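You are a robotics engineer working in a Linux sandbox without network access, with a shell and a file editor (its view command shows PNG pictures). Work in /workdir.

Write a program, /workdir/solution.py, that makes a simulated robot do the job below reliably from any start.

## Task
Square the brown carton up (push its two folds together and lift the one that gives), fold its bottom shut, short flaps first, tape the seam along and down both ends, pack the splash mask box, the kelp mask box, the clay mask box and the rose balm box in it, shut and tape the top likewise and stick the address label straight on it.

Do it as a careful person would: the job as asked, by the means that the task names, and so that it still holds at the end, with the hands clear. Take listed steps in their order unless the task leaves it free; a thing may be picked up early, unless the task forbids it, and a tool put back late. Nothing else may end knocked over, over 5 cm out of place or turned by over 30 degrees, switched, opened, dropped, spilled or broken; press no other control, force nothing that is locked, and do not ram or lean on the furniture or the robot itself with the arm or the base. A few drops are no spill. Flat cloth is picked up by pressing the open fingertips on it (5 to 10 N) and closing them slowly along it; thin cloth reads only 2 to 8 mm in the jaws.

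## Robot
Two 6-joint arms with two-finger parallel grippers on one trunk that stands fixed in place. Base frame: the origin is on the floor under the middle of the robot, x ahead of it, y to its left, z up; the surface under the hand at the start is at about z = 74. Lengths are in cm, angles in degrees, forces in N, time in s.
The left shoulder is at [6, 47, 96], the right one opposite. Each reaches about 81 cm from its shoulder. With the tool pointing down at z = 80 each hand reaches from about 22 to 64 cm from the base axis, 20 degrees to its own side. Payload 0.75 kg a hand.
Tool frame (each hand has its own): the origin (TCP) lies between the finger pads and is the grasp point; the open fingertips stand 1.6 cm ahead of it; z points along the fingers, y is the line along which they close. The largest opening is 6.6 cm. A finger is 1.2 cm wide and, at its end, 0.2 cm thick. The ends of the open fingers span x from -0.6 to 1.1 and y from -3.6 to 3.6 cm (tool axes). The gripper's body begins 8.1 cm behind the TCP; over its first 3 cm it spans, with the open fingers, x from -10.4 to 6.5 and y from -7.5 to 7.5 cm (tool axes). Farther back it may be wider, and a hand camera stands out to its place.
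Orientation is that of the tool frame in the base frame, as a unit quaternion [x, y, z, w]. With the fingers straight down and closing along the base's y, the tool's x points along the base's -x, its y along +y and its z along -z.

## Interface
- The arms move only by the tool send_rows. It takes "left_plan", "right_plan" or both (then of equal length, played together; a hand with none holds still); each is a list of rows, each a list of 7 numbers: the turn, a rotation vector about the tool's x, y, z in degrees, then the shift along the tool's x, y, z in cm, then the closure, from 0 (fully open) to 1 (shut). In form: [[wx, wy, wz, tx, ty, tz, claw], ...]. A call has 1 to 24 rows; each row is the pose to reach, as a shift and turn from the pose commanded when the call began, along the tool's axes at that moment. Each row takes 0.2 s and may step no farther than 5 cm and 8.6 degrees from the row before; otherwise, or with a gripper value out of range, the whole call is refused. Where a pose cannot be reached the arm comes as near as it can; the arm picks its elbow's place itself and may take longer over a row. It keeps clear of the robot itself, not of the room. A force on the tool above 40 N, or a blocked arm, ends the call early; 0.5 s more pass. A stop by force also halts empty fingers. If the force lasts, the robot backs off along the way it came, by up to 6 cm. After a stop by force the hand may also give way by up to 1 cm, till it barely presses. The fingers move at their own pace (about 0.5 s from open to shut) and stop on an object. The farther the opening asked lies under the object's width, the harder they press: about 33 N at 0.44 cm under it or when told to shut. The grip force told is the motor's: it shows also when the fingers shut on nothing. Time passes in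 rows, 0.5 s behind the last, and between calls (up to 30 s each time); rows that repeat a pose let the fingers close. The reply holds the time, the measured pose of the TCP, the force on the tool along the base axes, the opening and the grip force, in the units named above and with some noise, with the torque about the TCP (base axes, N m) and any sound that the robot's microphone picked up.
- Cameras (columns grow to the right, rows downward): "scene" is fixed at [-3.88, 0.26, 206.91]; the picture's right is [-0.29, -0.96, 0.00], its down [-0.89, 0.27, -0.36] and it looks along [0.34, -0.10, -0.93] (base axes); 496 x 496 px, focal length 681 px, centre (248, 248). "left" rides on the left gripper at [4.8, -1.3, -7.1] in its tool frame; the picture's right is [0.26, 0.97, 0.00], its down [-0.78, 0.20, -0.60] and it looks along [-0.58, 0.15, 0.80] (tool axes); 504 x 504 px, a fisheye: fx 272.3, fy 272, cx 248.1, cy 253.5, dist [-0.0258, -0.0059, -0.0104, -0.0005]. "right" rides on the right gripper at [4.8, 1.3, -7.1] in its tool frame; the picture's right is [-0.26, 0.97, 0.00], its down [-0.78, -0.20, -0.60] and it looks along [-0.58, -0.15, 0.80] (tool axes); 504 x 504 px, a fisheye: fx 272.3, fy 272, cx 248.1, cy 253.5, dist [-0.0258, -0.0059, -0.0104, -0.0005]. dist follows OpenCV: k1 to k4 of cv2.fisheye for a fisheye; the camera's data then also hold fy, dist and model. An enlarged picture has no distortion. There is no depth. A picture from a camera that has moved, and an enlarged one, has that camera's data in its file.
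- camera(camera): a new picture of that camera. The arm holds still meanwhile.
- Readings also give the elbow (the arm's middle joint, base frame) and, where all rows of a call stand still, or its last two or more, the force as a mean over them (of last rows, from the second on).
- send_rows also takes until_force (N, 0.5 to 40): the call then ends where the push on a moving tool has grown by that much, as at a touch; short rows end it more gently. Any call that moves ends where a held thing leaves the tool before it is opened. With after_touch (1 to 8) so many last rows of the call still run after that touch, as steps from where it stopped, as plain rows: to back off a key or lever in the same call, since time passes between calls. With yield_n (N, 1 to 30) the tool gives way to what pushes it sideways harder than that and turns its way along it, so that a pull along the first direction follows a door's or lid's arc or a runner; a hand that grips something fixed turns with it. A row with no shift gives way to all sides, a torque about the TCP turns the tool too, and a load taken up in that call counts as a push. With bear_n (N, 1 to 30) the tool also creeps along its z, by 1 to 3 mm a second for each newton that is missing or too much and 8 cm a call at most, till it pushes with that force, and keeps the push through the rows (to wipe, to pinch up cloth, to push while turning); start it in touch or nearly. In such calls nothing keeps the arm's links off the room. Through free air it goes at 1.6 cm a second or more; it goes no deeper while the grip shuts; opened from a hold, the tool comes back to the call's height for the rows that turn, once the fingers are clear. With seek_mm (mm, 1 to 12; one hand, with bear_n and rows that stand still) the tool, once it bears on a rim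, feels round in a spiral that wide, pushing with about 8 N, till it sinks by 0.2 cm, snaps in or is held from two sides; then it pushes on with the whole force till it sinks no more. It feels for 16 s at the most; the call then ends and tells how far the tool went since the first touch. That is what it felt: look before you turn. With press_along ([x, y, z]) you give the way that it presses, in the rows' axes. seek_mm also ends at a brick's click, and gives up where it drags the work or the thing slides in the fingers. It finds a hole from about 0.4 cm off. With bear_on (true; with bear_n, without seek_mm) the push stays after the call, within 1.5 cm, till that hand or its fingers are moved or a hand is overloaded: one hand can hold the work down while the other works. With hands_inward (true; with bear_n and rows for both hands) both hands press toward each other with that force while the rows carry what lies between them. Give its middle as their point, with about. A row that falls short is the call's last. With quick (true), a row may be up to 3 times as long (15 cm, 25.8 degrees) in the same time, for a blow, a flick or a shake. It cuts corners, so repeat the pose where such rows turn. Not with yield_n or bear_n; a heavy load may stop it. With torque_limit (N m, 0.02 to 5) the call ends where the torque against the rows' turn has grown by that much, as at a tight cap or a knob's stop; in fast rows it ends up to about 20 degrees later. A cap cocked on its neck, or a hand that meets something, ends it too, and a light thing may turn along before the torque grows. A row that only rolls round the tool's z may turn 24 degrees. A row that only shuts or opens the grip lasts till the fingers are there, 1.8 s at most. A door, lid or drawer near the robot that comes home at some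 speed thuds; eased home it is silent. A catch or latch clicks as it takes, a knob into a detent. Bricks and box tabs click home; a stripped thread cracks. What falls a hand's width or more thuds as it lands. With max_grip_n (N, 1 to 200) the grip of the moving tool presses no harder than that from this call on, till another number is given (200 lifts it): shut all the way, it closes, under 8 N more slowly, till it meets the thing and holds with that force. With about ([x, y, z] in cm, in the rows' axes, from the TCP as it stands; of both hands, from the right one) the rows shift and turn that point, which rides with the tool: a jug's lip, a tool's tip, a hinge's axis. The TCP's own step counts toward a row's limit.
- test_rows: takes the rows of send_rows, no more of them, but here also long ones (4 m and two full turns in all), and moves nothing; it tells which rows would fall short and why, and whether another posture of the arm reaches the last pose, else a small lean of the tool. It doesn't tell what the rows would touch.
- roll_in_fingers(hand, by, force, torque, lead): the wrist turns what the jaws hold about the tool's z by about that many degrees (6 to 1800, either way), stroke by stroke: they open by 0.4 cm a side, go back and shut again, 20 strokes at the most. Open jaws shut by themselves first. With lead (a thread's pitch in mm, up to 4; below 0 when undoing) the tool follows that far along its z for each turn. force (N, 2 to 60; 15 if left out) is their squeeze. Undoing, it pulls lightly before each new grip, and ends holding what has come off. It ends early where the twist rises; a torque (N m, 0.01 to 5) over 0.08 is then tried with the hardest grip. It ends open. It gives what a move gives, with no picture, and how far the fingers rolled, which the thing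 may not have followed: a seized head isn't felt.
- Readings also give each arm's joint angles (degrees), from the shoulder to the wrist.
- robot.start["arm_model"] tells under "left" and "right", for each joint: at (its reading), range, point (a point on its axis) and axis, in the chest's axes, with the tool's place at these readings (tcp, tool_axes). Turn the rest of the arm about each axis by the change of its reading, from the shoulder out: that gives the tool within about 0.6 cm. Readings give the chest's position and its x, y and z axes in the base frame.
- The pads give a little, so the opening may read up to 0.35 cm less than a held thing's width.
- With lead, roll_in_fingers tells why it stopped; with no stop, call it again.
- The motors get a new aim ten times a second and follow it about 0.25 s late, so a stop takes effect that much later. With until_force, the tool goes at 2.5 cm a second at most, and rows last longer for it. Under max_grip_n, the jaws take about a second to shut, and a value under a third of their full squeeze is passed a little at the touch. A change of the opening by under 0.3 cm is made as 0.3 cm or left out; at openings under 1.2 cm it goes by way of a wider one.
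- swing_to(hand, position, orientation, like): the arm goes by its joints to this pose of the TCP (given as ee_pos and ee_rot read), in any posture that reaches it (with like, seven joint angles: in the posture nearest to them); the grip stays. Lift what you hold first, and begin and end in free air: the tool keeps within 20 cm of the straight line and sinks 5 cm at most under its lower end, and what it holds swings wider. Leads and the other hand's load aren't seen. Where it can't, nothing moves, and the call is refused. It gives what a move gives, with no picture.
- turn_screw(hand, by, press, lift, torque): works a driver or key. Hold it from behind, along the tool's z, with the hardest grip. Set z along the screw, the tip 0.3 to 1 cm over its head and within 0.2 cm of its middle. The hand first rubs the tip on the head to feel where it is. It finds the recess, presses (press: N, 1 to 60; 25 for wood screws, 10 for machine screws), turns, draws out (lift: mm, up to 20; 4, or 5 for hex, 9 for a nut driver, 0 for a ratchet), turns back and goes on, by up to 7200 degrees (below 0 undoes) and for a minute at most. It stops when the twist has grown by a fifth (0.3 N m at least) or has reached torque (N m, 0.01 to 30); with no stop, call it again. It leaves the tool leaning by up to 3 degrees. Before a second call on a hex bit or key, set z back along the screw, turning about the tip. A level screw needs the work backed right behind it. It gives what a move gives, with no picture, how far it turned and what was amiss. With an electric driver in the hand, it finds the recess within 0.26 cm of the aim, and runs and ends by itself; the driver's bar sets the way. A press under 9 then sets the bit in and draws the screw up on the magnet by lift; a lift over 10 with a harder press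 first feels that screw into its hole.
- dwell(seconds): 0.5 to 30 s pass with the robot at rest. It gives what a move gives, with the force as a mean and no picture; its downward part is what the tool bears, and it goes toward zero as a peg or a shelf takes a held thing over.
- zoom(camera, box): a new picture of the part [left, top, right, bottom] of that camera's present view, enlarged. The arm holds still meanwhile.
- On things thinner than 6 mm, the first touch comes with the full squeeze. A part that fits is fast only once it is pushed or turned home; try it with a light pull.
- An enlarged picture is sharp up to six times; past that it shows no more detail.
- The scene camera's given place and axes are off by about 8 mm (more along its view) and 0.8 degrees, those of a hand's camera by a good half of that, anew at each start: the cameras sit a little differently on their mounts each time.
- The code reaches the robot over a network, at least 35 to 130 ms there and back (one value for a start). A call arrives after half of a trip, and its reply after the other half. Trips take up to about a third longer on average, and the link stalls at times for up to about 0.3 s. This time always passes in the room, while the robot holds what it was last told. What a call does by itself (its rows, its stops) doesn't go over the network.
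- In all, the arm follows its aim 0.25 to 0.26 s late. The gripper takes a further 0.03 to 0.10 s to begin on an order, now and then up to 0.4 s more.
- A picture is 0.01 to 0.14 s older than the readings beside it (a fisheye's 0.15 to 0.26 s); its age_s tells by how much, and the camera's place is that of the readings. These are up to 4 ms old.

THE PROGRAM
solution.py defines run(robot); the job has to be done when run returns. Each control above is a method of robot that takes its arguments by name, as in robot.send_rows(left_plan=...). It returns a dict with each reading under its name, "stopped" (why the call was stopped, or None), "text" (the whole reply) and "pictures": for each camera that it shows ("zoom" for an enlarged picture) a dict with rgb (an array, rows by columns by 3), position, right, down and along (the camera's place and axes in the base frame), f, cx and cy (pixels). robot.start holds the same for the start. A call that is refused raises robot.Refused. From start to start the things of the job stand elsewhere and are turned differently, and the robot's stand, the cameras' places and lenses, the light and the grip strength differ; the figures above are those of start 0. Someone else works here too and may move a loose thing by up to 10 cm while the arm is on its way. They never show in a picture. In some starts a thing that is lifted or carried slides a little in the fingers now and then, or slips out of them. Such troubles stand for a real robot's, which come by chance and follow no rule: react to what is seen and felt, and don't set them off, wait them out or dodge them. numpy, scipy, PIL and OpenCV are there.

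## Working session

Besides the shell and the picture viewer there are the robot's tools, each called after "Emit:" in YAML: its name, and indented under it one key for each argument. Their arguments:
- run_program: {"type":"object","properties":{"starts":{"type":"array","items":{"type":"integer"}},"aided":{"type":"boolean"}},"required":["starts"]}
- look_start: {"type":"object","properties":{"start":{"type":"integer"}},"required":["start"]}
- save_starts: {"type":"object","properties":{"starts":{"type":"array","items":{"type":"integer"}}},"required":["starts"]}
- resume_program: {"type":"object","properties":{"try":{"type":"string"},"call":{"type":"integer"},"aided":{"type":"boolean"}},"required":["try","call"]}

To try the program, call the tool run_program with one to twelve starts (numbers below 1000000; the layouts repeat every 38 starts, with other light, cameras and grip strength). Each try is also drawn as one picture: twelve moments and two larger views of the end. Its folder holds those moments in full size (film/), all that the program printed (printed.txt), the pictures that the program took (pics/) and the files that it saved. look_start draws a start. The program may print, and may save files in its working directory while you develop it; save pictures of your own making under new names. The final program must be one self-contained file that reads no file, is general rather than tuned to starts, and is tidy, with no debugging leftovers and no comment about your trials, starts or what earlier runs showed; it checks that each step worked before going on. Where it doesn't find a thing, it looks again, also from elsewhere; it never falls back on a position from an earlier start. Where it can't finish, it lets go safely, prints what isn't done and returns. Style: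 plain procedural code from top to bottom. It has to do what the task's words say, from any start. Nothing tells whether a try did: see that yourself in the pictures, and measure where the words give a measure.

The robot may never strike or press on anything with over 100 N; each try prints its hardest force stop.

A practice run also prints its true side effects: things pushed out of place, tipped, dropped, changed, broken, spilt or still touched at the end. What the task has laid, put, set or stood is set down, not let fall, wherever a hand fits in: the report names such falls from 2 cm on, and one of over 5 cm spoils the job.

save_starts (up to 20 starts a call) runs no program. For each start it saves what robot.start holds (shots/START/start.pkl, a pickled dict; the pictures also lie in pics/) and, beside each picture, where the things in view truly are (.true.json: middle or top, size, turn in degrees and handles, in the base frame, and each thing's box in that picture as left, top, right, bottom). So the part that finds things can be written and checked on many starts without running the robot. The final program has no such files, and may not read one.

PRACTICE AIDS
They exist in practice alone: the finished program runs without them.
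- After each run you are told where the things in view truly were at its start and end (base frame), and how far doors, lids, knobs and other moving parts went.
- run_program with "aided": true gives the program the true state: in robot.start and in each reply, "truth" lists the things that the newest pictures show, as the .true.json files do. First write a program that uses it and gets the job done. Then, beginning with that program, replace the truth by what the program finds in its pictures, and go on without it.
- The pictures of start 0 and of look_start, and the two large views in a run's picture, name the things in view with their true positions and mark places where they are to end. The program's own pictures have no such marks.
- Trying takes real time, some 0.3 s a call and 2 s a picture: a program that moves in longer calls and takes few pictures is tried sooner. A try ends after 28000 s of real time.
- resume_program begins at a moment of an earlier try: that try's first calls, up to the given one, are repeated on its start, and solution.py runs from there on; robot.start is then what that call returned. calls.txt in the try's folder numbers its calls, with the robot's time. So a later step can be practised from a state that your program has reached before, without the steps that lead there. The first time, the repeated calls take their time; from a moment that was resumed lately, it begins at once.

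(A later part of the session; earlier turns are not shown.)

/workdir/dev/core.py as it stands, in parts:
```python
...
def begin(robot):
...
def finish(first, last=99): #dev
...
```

```bash
cd /workdir; ls; ls runs | tail -15; wc -l src/*.py; cat dev/mk.sh; cat dev/dev.py
```

```text
__pycache__
dev
pics
runs
shots
solution.py
src
start0
view
104_start0
105_start24
106_start0
107_start13
108_start13
109_start13
110_start10
110_start13
110_start19
110_start28
110_start33
110_start36
110_start4
110_start5
111_start4
   388 src/a_motion.py
   299 src/b_vision.py
   131 src/c_fit.py
   305 src/d_things.py
   157 src/e_boxes.py
   244 src/f_carton.py
    82 src/g_flaps.py
   102 src/h_over.py
   234 src/i_tape.py
   124 src/j_pack.py
   117 src/k_label.py
   215 src/l_plan.py
  2398 total
#!/bin/bash
# usage: mk.sh < experiment
cd /workdir; cat src/*.py dev/dev.py > dev/core.py; cat dev/core.py - > solution.py; python3 -m py_compile solution.py; python3 -m pyflakes solution.py 2>/dev/null | grep -i undefined


# ======== dev only
import pickle,time,os
np.set_printoptions(precision=2,suppress=True,linewidth=170)
def save(name='state'):
    dwell(.5);pickle.dump({k:v for k,v in S.__dict__.items() if k not in ('robot','reply')},open(name+'.pkl','wb'));print('SAVED',name,S.reply['t'])
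def load(robot,path):
    S.__dict__.update(pickle.load(open('/workdir/runs/'+path+'.pkl','rb')));S.robot=robot;S.reply=robot.start
    S.barred=getattr(S,'barred',set());S.taped=getattr(S,'taped',set());S.nudge=getattr(S,'nudge',0);S.peeled=getattr(S,'peeled',False)
    S.point=getattr(S,'point',{h:TIP for h in HANDS})
    if 'left_ee_pos' not in S.reply: dwell(.5)
def slim(v):
    return SimpleNamespace(**{k:x for k,x in v.__dict__.items() if k not in ('tone','depth')})
def truth(cams=('scene',)):
    t={}
    for c in cams: t.update({k['name']:k for k in S.robot.camera(camera=c).get('truth') or []})
    return t
def log(*a):
    with open('log.txt','a') as f: print(*a,file=f)
def tell(tag='',cams=('scene',)):
    t=truth(cams);o=[]
    for n,v in t.items():
        w=n.split()
        if n=='brown carton': o.insert(0,f"C{v['centre']}y{v['yaw']:.0f}t{v['tilt']}")
        elif n.startswith('brown carton') and 'now' in v and abs(v['now'])>1.5: o.append(''.join(k[0] for k in [w[2].replace('back','k')]+w[3:])+f"={v['now']:.0f}")
    log(tag,S.reply['t'],' '.join(o[:1]+sorted(o[1:])))
def status(h,tag=''):
    log(f"{tag} t{S.reply['t']} {h[0]} tip{tip_of(h)} lag{lag(h)} r{rotvec(pose_of(h)[1]@S.aim[h][1].T).round(1)} push{S.push[h].round(1)} F{vec(*S.reply[h+'_contact_force'])} w{width(h)} q{joints(h).round(0)}",(S.reply['stopped'] or '')[:30])
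_take=take
def take(r):
    _take(r)
    odd={k:v for k,v in r.items() if k not in ('text','pictures','truth','t') and v is not None and not any(w in k for w in ('ee_','force','torque','width','joint','elbow','chest','still press','stops so far','stopped in'))}
    if odd and odd!={'heard':'rip'}: log('  !',r['t'],str(odd)[:170])
_fit=fit
def fit(*a,**k):
    r=_fit(*a,**k);S.last_fit=r;return r
_confirm=confirm
def confirm(name,views):
    x=S.spot[name];ok=_confirm(name,views);log('confirm',S.reply['t'],name[:6],ok,S.spot[name],'d',S.spot[name][:3]-x[:3],'%.2f'%S.last_fit[1]);return ok
_see=see_carton
def see_carton(*a,**k):
    v=_see(*a,**k);log('see',S.reply['t'],S.spot['carton'],'corner %.1f'%S.corner,np.round(S.upper),'%.2f'%S.last_fit[1]);tell('   true');return v
def true_gun(t):
    from scipy.optimize import least_squares
    d=vec(*t['handles'][0])-vec(*t['centre'])
    def res(w):
        M=turn(w);A=M[:,0];y=heading(t['yaw'])
        return np.r_[(M@vec(-9.34,-1.7,0)-d)/.05,(np.degrees(np.arccos(np.clip(M[2,2],-1,1)))-t['tilt'])/.3,(A[0]*y[1]-A[1]*y[0])/(.005*np.hypot(*A[:2])+.002)]
    M=turn(least_squares(res,rotvec(held_gun()[1])).x)
    return vec(*t['centre'])+M@vec(3.15,.77,0),M
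def where(tag='',cams=('scene','right','left')):
    t={}
    for c in cams:
        t.update(truth((c,)))
        if 'red tape gun' in t and 'brown carton inside top' in t: break
    if 'brown carton inside top' in t: k=t['brown carton inside top'];S.true_frame=vec(*k['centre'][:2],74+STANCES[S.stance]),about_z(carton_frame()[1][0,0]*0+S.spot['carton'][2]+wrap(k['yaw']-S.spot['carton'][2],180))
    if 'red tape gun' not in t: return log(tag,'no truth')
    c,M=true_gun(t['red tape gun']);F=getattr(S,'true_frame',carton_frame());r=F[1].T@(c+M@ROLLER-F[0]);G=F[1].T@M;f=carton_frame()
    log(tag,r.round(1),'L%.0f'%np.degrees(np.arctan2(G[0,0],-G[2,0])),'ax',np.degrees(G[::2,2]).round(),'mine',(f[1].T@(attach(held_gun(),(ROLLER,np.eye(3)))[0]-f[0])).round(1),'F',(f[1].T@vec(*S.reply['right_contact_force'])).round(),'w',width('right'),S.heard[-8:]);S.heard=''
```

```bash
cd /workdir; cat src/f_carton.py
```

```text
# ---------------------------------------------------------------- watching the carton

def carton_frame():
    return on_table('carton', S.spot['carton'])


def watch():
    """Pictures of the carton from the scene camera and from both hands."""
    middle = cloud(S.parts['carton']).mean(0)
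    for hand in HANDS:
        travel(hand, watching(hand, middle, 30, 26))
        grip(hand, 0)
    return glance(middle, 24, *HANDS)


def carton_model(x):
    """The carton's parts, given its x, y, yaw and corner and the angles of its upper flaps."""
    return placed(carton_shape(S.stance, x[3], x[4:]), *on_table('carton', x[:3]))


def fit_carton(x, flaps, views):
    """Fits the carton's body, then each of these upper flaps from all angles, then the whole."""
    x, around = np.array(x), others('carton')
    firm = [i for i in range(12) if i - 4 not in flaps]
    x[:4] = fit(lambda y: [carton_model(np.r_[y, x[4:]])[i] for i in firm], x[:4], (1.2, 1.2, 4, 3), views, around)[0]
    body = [carton_model(x)[i] for i in firm]
    for k in flaps:
        tries = [fit(lambda y: carton_model(np.r_[x[:4], [y[0]] * 4])[4 + k:5 + k], [angle], [5], views, body, (1, 0.3))
                 for angle in [x[4 + k], *range(-60, 110, 12)]]
        x[4 + k] = max(tries, key=lambda t: t[1] - abs(t[0][0] - x[4 + k]) / 600)[0][0]
    return fit(carton_model, x, (0.3, 0.3, 1, 1) + (1.5 if flaps else 0.01,) * 4, views, around, (1, 0.3))


def see_carton(flaps=(), changes=(0, -12, 12)):
    """Measures the carton's place and corner and the angles of these upper flaps. If it isn't as
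    expected it is sought nearby, with its corner changed by so much."""
    for _ in range(2):
        views, expected = watch(), np.r_[S.spot['carton'], S.corner, S.upper]
        results = [fit_carton(expected, flaps, views)]
        for corner in S.corner + vec(*changes):
            if max(support for _, support in results) < 0.47:
                guesses = search(lambda y: carton_model(np.r_[y, corner, S.upper]), expected, 12,
                                 S.shape['carton'][2], views, 2)
                results += [fit_carton(np.r_[guess, corner, S.upper], flaps, views) for guess in guesses]
        x, support = max(results, key=lambda result: result[1])
        S.last_fit = x, support #dev
        if support > 0.34:
            note_carton(x, S.stance, x[3], x[4:])
            return views
    raise Failed('the carton does not look as it should')


def find_stance(*options):
    """Finds out in which of these stances, each near a spot, the carton has come to rest."""
    views, results = watch(), []
    for spot, stance in options:
        note_carton(spot, stance, 90, OPEN)
        results += [(*fit_carton(np.r_[guess, 90, OPEN], (), views), stance)
                    for guess in search(model_of('carton'), spot, 16, S.shape['carton'][2], views, 3)]
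    x, _, stance = max(results, key=lambda result: result[1])
    log('stance', [(r[2], '%.2f' % r[1]) for r in results], x) #dev
    note_carton(x, stance, x[3], OPEN)


# ---------------------------------------------------------------- squaring the carton

def dragging_ways(start, end):
    """The open fingertips on the flat carton: one hand to slide it, or both to turn it as well."""
    spots = {'right': 7.5} if abs(end[2] - start[2]) < 1 else {'left': -6, 'right': 21}
    frames = [standing(start + (end - start) * share, 'on its side') for share in np.linspace(0, 1, 4)]
    return {hand: [leaning(hand, place + axes @ vec(along, 0, 0.9), tool(-Z, -axes[:, 1]), 2, 10)
                   for place, axes in frames] for hand, along in spots.items()}


def drag_carton(x):
    """Slides the flat carton over the table under the fingertips."""
    seen = S.spot['carton']
    ways = dragging_ways(seen, x)
    park(*(set(HANDS) - set(ways)))
    for hand, way in ways.items():
        grip(hand, 0)
        travel(hand, shifted(way[0], 9 * Z))
    if not confirm('carton', glance(carton_frame()[0], 28, *ways)) or norm(S.spot['carton'] - seen) > 2:
        return
    go({hand: shifted(way[0], 1.2 * Z) for hand, way in ways.items()})
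    move({hand: way[0] for hand, way in ways.items()}, step=0.5, hold=2, pushes={hand: -7 * Z for hand in ways})
    for k in (1, 2, 3):
        move({hand: way[k] for hand, way in ways.items()}, step=1.2, angle=3, hold=2 * (k == 3),
             pushes={hand: -7 * Z + 3 * unit(way[3][0] - way[0][0]) for hand, way in ways.items()})
    for hand in ways: status(hand, 'dragged') #dev
    note('carton', x)
    ease(*ways)
    move({hand: shifted(S.aim[hand], 9 * Z) for hand in ways})
    see_carton(changes=(0,))


HOOK = 1.75  # the right hand's opening: with one fingertip on the carton, the other is level with the fold's crease


def fold_pose(frame, hand, corner, out=0.0, up=0.0):
    """The hand at its fold of the carton, which stands open by that corner. The left fingertips bar the
    way on the table; the right fold lies between the right ones."""
    if hand == 'left':
        pitch = np.interp(corner, (35, 60), (72, 44))
        tip = vec(-LENGTH / 2 - 0.65 - out, 0, 0.85 * cos(pitch) + up)
        axes = tool(cos(pitch) * X - sin(pitch) * Z, -X)
    else:
        pitch = np.interp(corner, (10, 45), (75, 64))
        axes = jaws(-cos(pitch) * X - sin(pitch) * Z, Z)
        tip = vec(LENGTH / 2 + BREADTH * cos(corner) + 0.2 + out, 0, BREADTH * sin(corner) + 0.3 + up) + HOOK / 2 * axes[:, 1]
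    return leaning(hand, frame[0] + frame[1] @ tip, frame[1] @ axes, 1.5, 12)


def hardest_squeeze(frame):
    """The push on the folds that winds no joint up by more than 6.2 degrees."""
    return 6.2 / max(np.abs(levers(hand, inverse(hand, fold_pose(frame, hand, 2))) @ frame[1][:, 0] / STIFFNESS).max()
                     for hand in HANDS)


def take_folds(frame, rest):
    """Sets the left fingertips on the table and the right ones over the fold, and closes in. Returns the
    corner that the carton is pressed down to, and how far out and up from their poses the hands then are."""
    u, first = frame[1][:, 0], max(2, rest - 3.5)
    for up in (1.2, 0.3):
        go({hand: fold_pose(frame, hand, rest, 0.8, up) for hand in HANDS}, step=0.8)
    pushes = {'left': -3 * Z, 'right': -3 * Z * (first == 2)}
    move({hand: fold_pose(frame, hand, first, 0.8, -0.2) for hand in HANDS}, step=0.3, hold=2, pushes=pushes)
    up = {hand: -0.2 - lag(hand)[2] for hand in HANDS}
    move({hand: fold_pose(frame, hand, first, -0.5, up[hand]) for hand in HANDS}, step=0.3, hold=2,
         pushes={hand: pushes[hand] + 3 * SIDE[hand] * u for hand in HANDS})
    return first, {hand: -0.5 + SIDE[hand] * lag(hand) @ u for hand in HANDS}, up


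LIFT = (2, 4, 7, 10, 14, 20, 30, 45, 60, 75, 86), (17, 17, 17, 17, 16, 14, 12, 8, 6, 5, 4)  # corners and pushes


def bend_over(frame, out, up):
    """The right fingertip bears on the top corner and takes the walls far past square, so that they
    spring back to square."""
    u = frame[1][:, 0]
    move({'right': fold_pose(frame, 'right', 90, out, up - 0.6)}, step=0.3, hold=2, pushes={'right': -3 * u - 6 * Z})
    status('right', 'bears'); tell() #dev
    move({'left': [fold_pose(frame, 'left', 86, 3, 1), fold_pose(frame, 'left', 86, 12, 18)]}, pushes={'left': 0 * Z})
    status('right', 'alone'); tell() #dev
    for corner, along, down in ((100, 2.5, 6), (115, 1.5, 5), (134, 0, 4)):
        move({'right': [fold_pose(frame, 'right', a, out, up - 0.5 * (corner < 120)) for a in (corner - 7, corner)]},
             step=0.8, pushes={'right': -along * u - down * Z})
        status('right', corner); tell() #dev
    dwell(20)
    move({'right': [fold_pose(frame, 'right', a, out, up) for a in range(128, 94, -8)]}, step=0.8,
         pushes={'right': -2 * Z})
    shift('right', 3 * Z, step=0.5, pushes={'right': 0 * Z})


def lift_fold():
    """Pushes the carton's two folds together and lifts the right one till the walls stand square."""
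    seen, rest = S.spot['carton'], max(2, S.corner)
    for hand, opening in (('left', 0), ('right', HOOK + S.nudge)):
        grip(hand, 1 - opening / 6.6)
        travel(hand, fold_pose(carton_frame(), hand, rest, 2, 9))
    if not confirm('carton', glance(carton_frame()[0], 28, *HANDS)) or norm(S.spot['carton'] - seen) > 2:
        return
    frame = carton_frame()
    u, most = frame[1][:, 0], hardest_squeeze(frame)
    first, out, up = take_folds(frame, rest)
    log('level', vec(*up.values()), 'out', vec(*out.values()), 'most %.1f' % most, first, width('right')) #dev
    corners, spans = [first] + [corner for corner in LIFT[0] if corner > first], []
    for corner in corners:
        goals = {hand: fold_pose(frame, hand, corner, out[hand], up[hand]) for hand in HANDS}
        push = min(most, np.interp(corner, *LIFT)) * unit(goals['left'][0] - goals['right'][0])
        moved = move(goals, step=0.5 if corner < 20 else 1, angle=4, hold=3 * (corner == first),
                     pushes={'left': -(push @ u) * u - 5 * Z, 'right': push - 2 * Z * (corner == 2)})
        spans.append((lag('left') - lag('right')) @ u)
        tilts = moved and spans[-1] - spans[0] > 2.2
        if tilts or not moved or max(norm(lag(hand)) for hand in HANDS) > 2.8:
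            log('lift fails', corner, 'tilts', tilts, vec(*spans), S.nudge); status('left'); status('right'); tell() #dev
            S.nudge = np.clip(S.nudge + (-0.35 if tilts else 0.45), -0.5, 1)
            if tilts:
                move({'right': [fold_pose(frame, 'right', back, out['right'], up['right'])
                                for back in corners[len(spans) - 2::-1]]}, step=1)
            move({hand: shifted(pose_of(hand), Z - 3 * SIDE[hand] * u) for hand in HANDS}, step=0.8,
                 pushes={hand: 0 * Z for hand in HANDS})
            shift('left', 8 * Z)
            break
    else:
        log('lifted', vec(*spans)); status('left'); status('right'); tell() #dev
        bend_over(frame, out['right'], up['right'])
    shift('right', 8 * Z)
    note_carton(S.spot['carton'], 'on its side', 90, OPEN)
    see_carton(changes=(0, -88, -12, 12, -24, -36, -48, -60, -72))


# ---------------------------------------------------------------- standing it on its flaps

def standing_way(start, corner, end):
    """The left hand's poses that take the carton from its side onto its flaps, and the carton's.
    The fingers lie on the flap at the slant that leaves the most room."""
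    first = attach(start, (BREADTH / 2 * vec(cos(corner), 0, sin(corner)) + CARD * Z, np.column_stack([X, Z, -Y])))
    parts = carton_parts(corner, OPEN, OPEN)
    points, frames, ways = cloud(parts), [first], []
    for place, axes in [first] + between(first, end, 8):
        frames.append((vec(*place[:2], S.table + 3 - (points @ axes[2]).min()), axes))
    for slant in (42, 35, 50, 25, 60):
        hold = attach((parts[6][1], parts[6][2] * vec(-1, -1, 1)), by_tip(vec(-1.8, 0, 3.8), jaws(about_y(-slant) @ -Z, Y)))
        way = [attach(frame, hold) for frame in frames + [end]]
        place, axes = way[0]
        before = place - 2.5 * axes[:, 2] - 3.5 * start[1][:, 1], turn(15 * np.cross(Z, axes[:, 2])) @ axes
        ways.append([shifted(before, 9 * Z), before, *way, shifted(way[-1], 3 * Z - 7 * way[-1][1][:, 2])])
    return max(ways, key=lambda way: min(2.5, needs([('left', 4.6, way)], [])[0])), frames


def stand_carton(x):
    """Turns the carton from its side onto its top flaps by the upper one of its bottom flaps."""
    for _ in range(5):
        way, start = standing_way(carton_frame(), S.corner, standing(x, 'on its flaps'))[0], S.spot['carton']
        park('right')
        grip('left', 0.3)
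        travel('left', way[0])
        go({'left': way[1]})
        go({'left': way[2]}, step=2)
        grip('left', 1)
        status('left', 'pinched') #dev
        if not 0.08 < width('left') < 0.9:
            grip('left', 0.3)
            move({'left': way[1::-1]})
            see_carton()
            continue
        held = move({'left': way[3:-2]}, step=2, angle=5)
        if held:
            settle('left')
            held = width('left') > 0.08 and move({'left': shifted(way[-2], -0.2 * Z)}, step=0.8) and width('left') > 0.08
        status('left', 'down'); tell() #dev
        grip('left', 0.3)
        shift('left', (3 if held else 12) * Z - 7 * S.aim['left'][1][:, 2])
        note_carton(x, 'on its flaps', S.corner, OPEN)
        if not held:
            print('Trouble: the carton slipped out of the fingers.')
            find_stance((start, 'on its side'), (x, 'on its flaps'))
        if S.stance == 'on its flaps':
            see_carton(flaps=range(4))
            return
    raise Failed('the carton could not be stood on its flaps')
```

```bash
cd /workdir; cat src/l_plan.py; cat dev/g.sh; cat dev/at.sh
```

```text
# ---------------------------------------------------------------- planning the room

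def needs(ways, cartons):
    """The room that is left, by the arms' limits and the things that must stay, when the hands go
    these ways, each with its opening, and the carton takes up these parts; and the space that it takes."""
    room = min([6] + [leeway(hand, way) for hand, _, way in ways])
    space = cartons + [part for _, opening, way in ways for pose in way for part in hand_parts(pose, opening)]
    if room > 0 and space:
        room = min(room, gap_between(space, others('carton', *(set(BOXES) - set(S.stuck)))), off_platform(cloud(space)) + 0.5)
    return room, space


def stood(x, stance, upper=OPEN):
    return placed(carton_shape(stance, 90, upper), *standing(x, stance))


def turning_needs(x):
    steps = overturning_way(x)
    steps = [apart(steps[0], 3), *steps[::2], apart(steps[-1], 3)]
    rolling = [part for roll in (30, 60, 120, 150) for part in placed(
        carton_parts(90, SHUT, OPEN), vec(*x[:2], S.table + 24), about_z(x[2]) @ about_y(-roll))]
    return needs([(hand, 6.6, [poses[hand] for poses in steps]) for hand in HANDS], stood(x, 'upright') + rolling)


def squaring_needs(x):
    frame = standing(x, 'on its side')
    ways = [('left', 0, [fold_pose(frame, 'left', *step) for step in ((2, 2, 9), (2, 2), (86,), (86, 12, 18))]),
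            ('right', HOOK, [fold_pose(frame, 'right', *step) for step in ((2, 2, 9), (2, 2), (45,), (90,), (134,))])]
    cartons = placed(lying(2), *frame)
    if hardest_squeeze(frame) < 15.5:
        return -1, []
    if needs(ways, cartons)[0] > 0:
        way, frames = standing_way(frame, 90, standing(S.taping - SPIN, 'on its flaps'))
        ways.append(('left', 4.6, way))
        cartons += [part for pose in frames[::2] for part in placed(carton_parts(90, OPEN, OPEN), *pose)]
    return needs(ways, cartons)


def dragging_needs(start, end):
    """The flat carton is first slid and then turned."""
    legs = [(a, b) for a, b in zip((start, vec(*end[:2], start[2])), (vec(*end[:2], start[2]), end)) if norm(b - a) > 1]
    return needs([(hand, 6.6, way) for leg in legs for hand, way in dragging_ways(*leg).items()],
                 [part for leg in legs for x in on_the_way(*leg)[1:] for part in model_of('carton')(x)])


def squaring_spot():
    """The nearest spot to drag the flat carton to, from which the hands can square it and stand it up."""
    here = S.spot['carton']
    spots = [vec(x, y, here[2] + turned) for x in np.arange(S.near + 8, 56, 2.0) for y in np.arange(-20, 8, 2.0)
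             for turned in (0, 12, -12, 24, -24, 36, -36)]
    spots.sort(key=lambda x: norm(x[:2] - here[:2]) + abs(x[2] - here[2]))
    for least, x in product((1.1, 0.6), spots):
        if squaring_needs(x)[0] > least and dragging_needs(here, x)[0] > least - 0.6:
            return x
    raise Failed('there is no place to square the carton up')


def plan():
    """Chooses where the carton is taped, turned over and packed; the space for all that is kept free."""
    S.taping = vec(max(40, S.near + 10.5), -10.5, -34)
    spots = [vec(x, y, yaw) for x in np.arange(max(38, S.near + 7), 45, 1.5) for y in range(-12, -1, 2)
             for yaw in (0, 5, -5)]
    S.turning = max(spots, key=lambda x: min(2.5, turning_needs(x)[0]) - 0.02 * norm(x - vec(41, -6, 0)))
    spots = [vec(max(37, S.near + 8.5), y, -27) for y in range(-2, -11, -1)]
    S.packing = max(spots, key=lambda x: min(2, needs([], stood(x, 'upright') + stood(x - SPIN, 'upright'))[0]))
    S.open_carton = stood(S.packing, 'upright', (-42, 0, -42, 0))
    S.open_carton += [part for off in corners((-1, 1), (-1.2, 1.2), [0]) for part in placed(S.open_carton[4:8], vec(*off), np.eye(3))]
    stops = [S.taping - SPIN, S.taping + SPIN, S.turning, S.packing - SPIN, S.packing, S.taping]
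    S.later = turning_needs(S.turning)[1] + hand_parts(gun_grip(S.spot['gun']), 6.6) \
        + [part for leg in zip(stops, stops[1:]) for x in on_the_way(*leg) for part in stood(x, 'upright')[:4]] \
        + [part for along, lean in ((WALL_WAY + 4, -5), (-WALL_WAY, 48), (-WALL_WAY - 5, 24))
           for part in placed(GUN, *gun_frame(standing(S.taping, 'upright'), vec(along, 0, -1), lean))]
    choices = []
    for S.row in (1, -1):
        S.packings = {name: packings(standing(S.packing, 'upright'), S.open_carton, name, 2) for name in BOXES}
        hands = [len({option[0] for option in options}) for options in S.packings.values()]
        choices.append((min(hands), sum(hands) + sum(packable(name, S.spot[name]) for name in BOXES), S.row, S.packings))
    S.row, S.packings = max(choices, key=lambda choice: choice[:3])[2:]
    log('plan F', S.turning, '%.1f' % turning_needs(S.turning)[0], 'P', S.packing, 'row', S.row, [''.join(sorted({o[0][0] for o in v})) for v in S.packings.values()]) #dev


def make_room(needed, later):
    """Moves the boxes out of the space that is needed now. Where it can be done they go to spots
    that aren't needed later either and from which they can be packed. Returns those left in the way."""
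    handed = []
    for _ in range(16):
        loose = [name for name in BOXES if name not in S.packed]
        in_way = [name for name in loose if gap_between(S.parts[name], needed) < 0.5]
        astray = in_way + [name for name in loose if name not in in_way
                           and (gap_between(S.parts[name], later) < 0.5 or not packable(name, S.spot[name]))]
        if any(shift_box(name, needed + later, packable) for name in astray) \
                or any(drag_box(name) for name in astray if not grips_at(name, S.spot[name])):
            continue
        handed.append(next((name for name in astray + loose * bool(in_way) if name not in handed and hand_over(name)), None))
        if handed[-1]:
            shift_box(handed[-1], needed + later, lambda name, x: x[1] < -20 and packable(name, x))
        elif not any(shift_box(name, keep_out) for keep_out in (needed + later, needed) for name in in_way):
            break
    return [name for name in in_way if gap_between(S.parts[name], needed) < 0.25]


# ---------------------------------------------------------------- the job

def square_carton():
    """Drags the flat carton to where both hands reach it, clears the space round it and squares it up."""
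    for _ in range(14):
        here = S.spot['carton']
        if abs(S.corner - 90) < 10:
            return
        room, space = squaring_needs(here)
        log('squaring room %.1f' % room) #dev
        if room > 0.25 or S.corner > 8:
            S.stuck = make_room(space, S.later)
            if not S.stuck:
                lift_fold()
        else:
            x = squaring_spot()
            log('squaring spot', here, x) #dev
            S.stuck = make_room(dragging_needs(here, x)[1], squaring_needs(x)[1] + S.later)
            if not S.stuck:
                drag_carton(vec(*x[:2], here[2]) if norm(x[:2] - here[:2]) > 3 else x)
    raise Failed('the carton does not stay square')


def shut_bottom():
    if S.stance == 'on its side':
        stand_carton(S.taping - SPIN)
    if make_room(S.later, []):
        raise Failed('there is no room to work')
    fold_flaps(S.taping)


def free_hands():
    """Lifts both hands clear and puts down what they still hold."""
    dwell(1)
    for hand, name in list(S.carrying.items()):
        if width(hand) < 1:
            S.spot[name] = attach(pose_of(hand), invert(S.hold[hand]))[0] * vec(1, 1, 0)
            let_go(hand, 0.75)
    for hand in HANDS:
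        if hand not in S.carrying and width(hand) < 1:
            grip(hand, 0.75)
        move({hand: shifted(pose_of(hand), 8 * Z)}, step=2, pushes={hand: 0 * Z})
        settle(hand)
    for hand, name in list(S.carrying.items()):
        park(OTHER[hand])
        if name == 'gun':
            return_gun()
        else:
            set_down(name, hand, S.spot[name])
    park(*HANDS)


def recover():
    """After a mishap: frees the hands, looks at the carton, seeks what has fallen and takes a box
    that has fallen onto something down."""
    free_hands()
    if not hasattr(S, 'packings'):
        return
    see_carton(flaps=() if S.stance in ('on its side', *S.taped) else range(4))
    for name in RESTS:
        if name not in S.parts:
            seek(name)
    for name in [name for name in BOXES if name not in S.packed]:
        S.packings[name] = packings(standing(S.packing, 'upright'), S.open_carton, name, 2)
        for _ in range(3):
            if perched(name) and not shift_box(name, S.later + S.parts['carton'], packable):
                shift_box(name, S.parts['carton'])
        if perched(name):
            raise Failed(f'the {name} has fallen where the fingers cannot take it')


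STEPS = [('find the things', survey), ('plan the room', plan), ('square the carton up', square_carton),
         ('fold its bottom shut', shut_bottom), ('tape the bottom', tape_seam), ('turn the carton over', turn_over),
         ('pack the boxes', pack_boxes), ('fold the top shut', lambda: fold_flaps(S.packing)),
         ('tape the top', tape_seam), ('stick the label on', stick_label)]


def attempt(step):
    """Does a step; after a mishap it recovers and tries again."""
    failures = 0
    for tries in range(12):
        try:
            if tries:
                recover()
            step()
            return True
        except (Failed, S.robot.Refused) as trouble:
            print(f'Trouble: {trouble}.')
            log('TROUBLE', trouble, S.reply['t']); status('left'); status('right') #dev
            failures += not isinstance(trouble, Slipped)
            if failures == 4:
                break
    try:
        free_hands()
    except (Failed, S.robot.Refused) as trouble:
        print(f'Trouble in freeing the hands: {trouble}.')
    return False


def run(robot):
    begin(robot)
    return finish(0) #dev
def finish(first, last=99): #dev
    for k, (text, step) in enumerate(STEPS):
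        if not first <= k <= last: continue #dev
        log('==', k, text, S.reply['t'], 'cpu %d' % time.process_time()) #dev
        if not attempt(step):
            print('Not done: ' + ', '.join(text for text, _ in STEPS[k:]) + '.')
            return
        save(f's{k}') #dev
    park(*HANDS)
    print('The carton is packed, taped and labelled.')
#!/bin/bash
# g.sh RUN FROM_REGEX N : log lines from the first match
cd /workdir; sed 's/np.float64//g; s/  */ /g; s/\[ /[/g; s/ \]/]/g; s/\(rip \?\)\{2,\}/rip+/g' runs/$1/log.txt | awk -v p="$2" '$0~p{f=1} f' | head -${3:-60} | cut -c1-${4:-190}
#!/bin/bash
# at.sh RUN : call numbers of the saved states
cd /workdir/runs/$1; grep SAVED printed.txt | while read a n t; do echo $n $t call $(awk -v t=$t '{for(i=1;i<=NF;i++) if($i+0==t && i>1){c=$1}} END{print c}' calls.txt); done
```

```bash
cd /workdir; dev/mk.sh <<'E'
def run(robot):
    begin(robot); finish(0,2)
E
```

```text
(no output)
```

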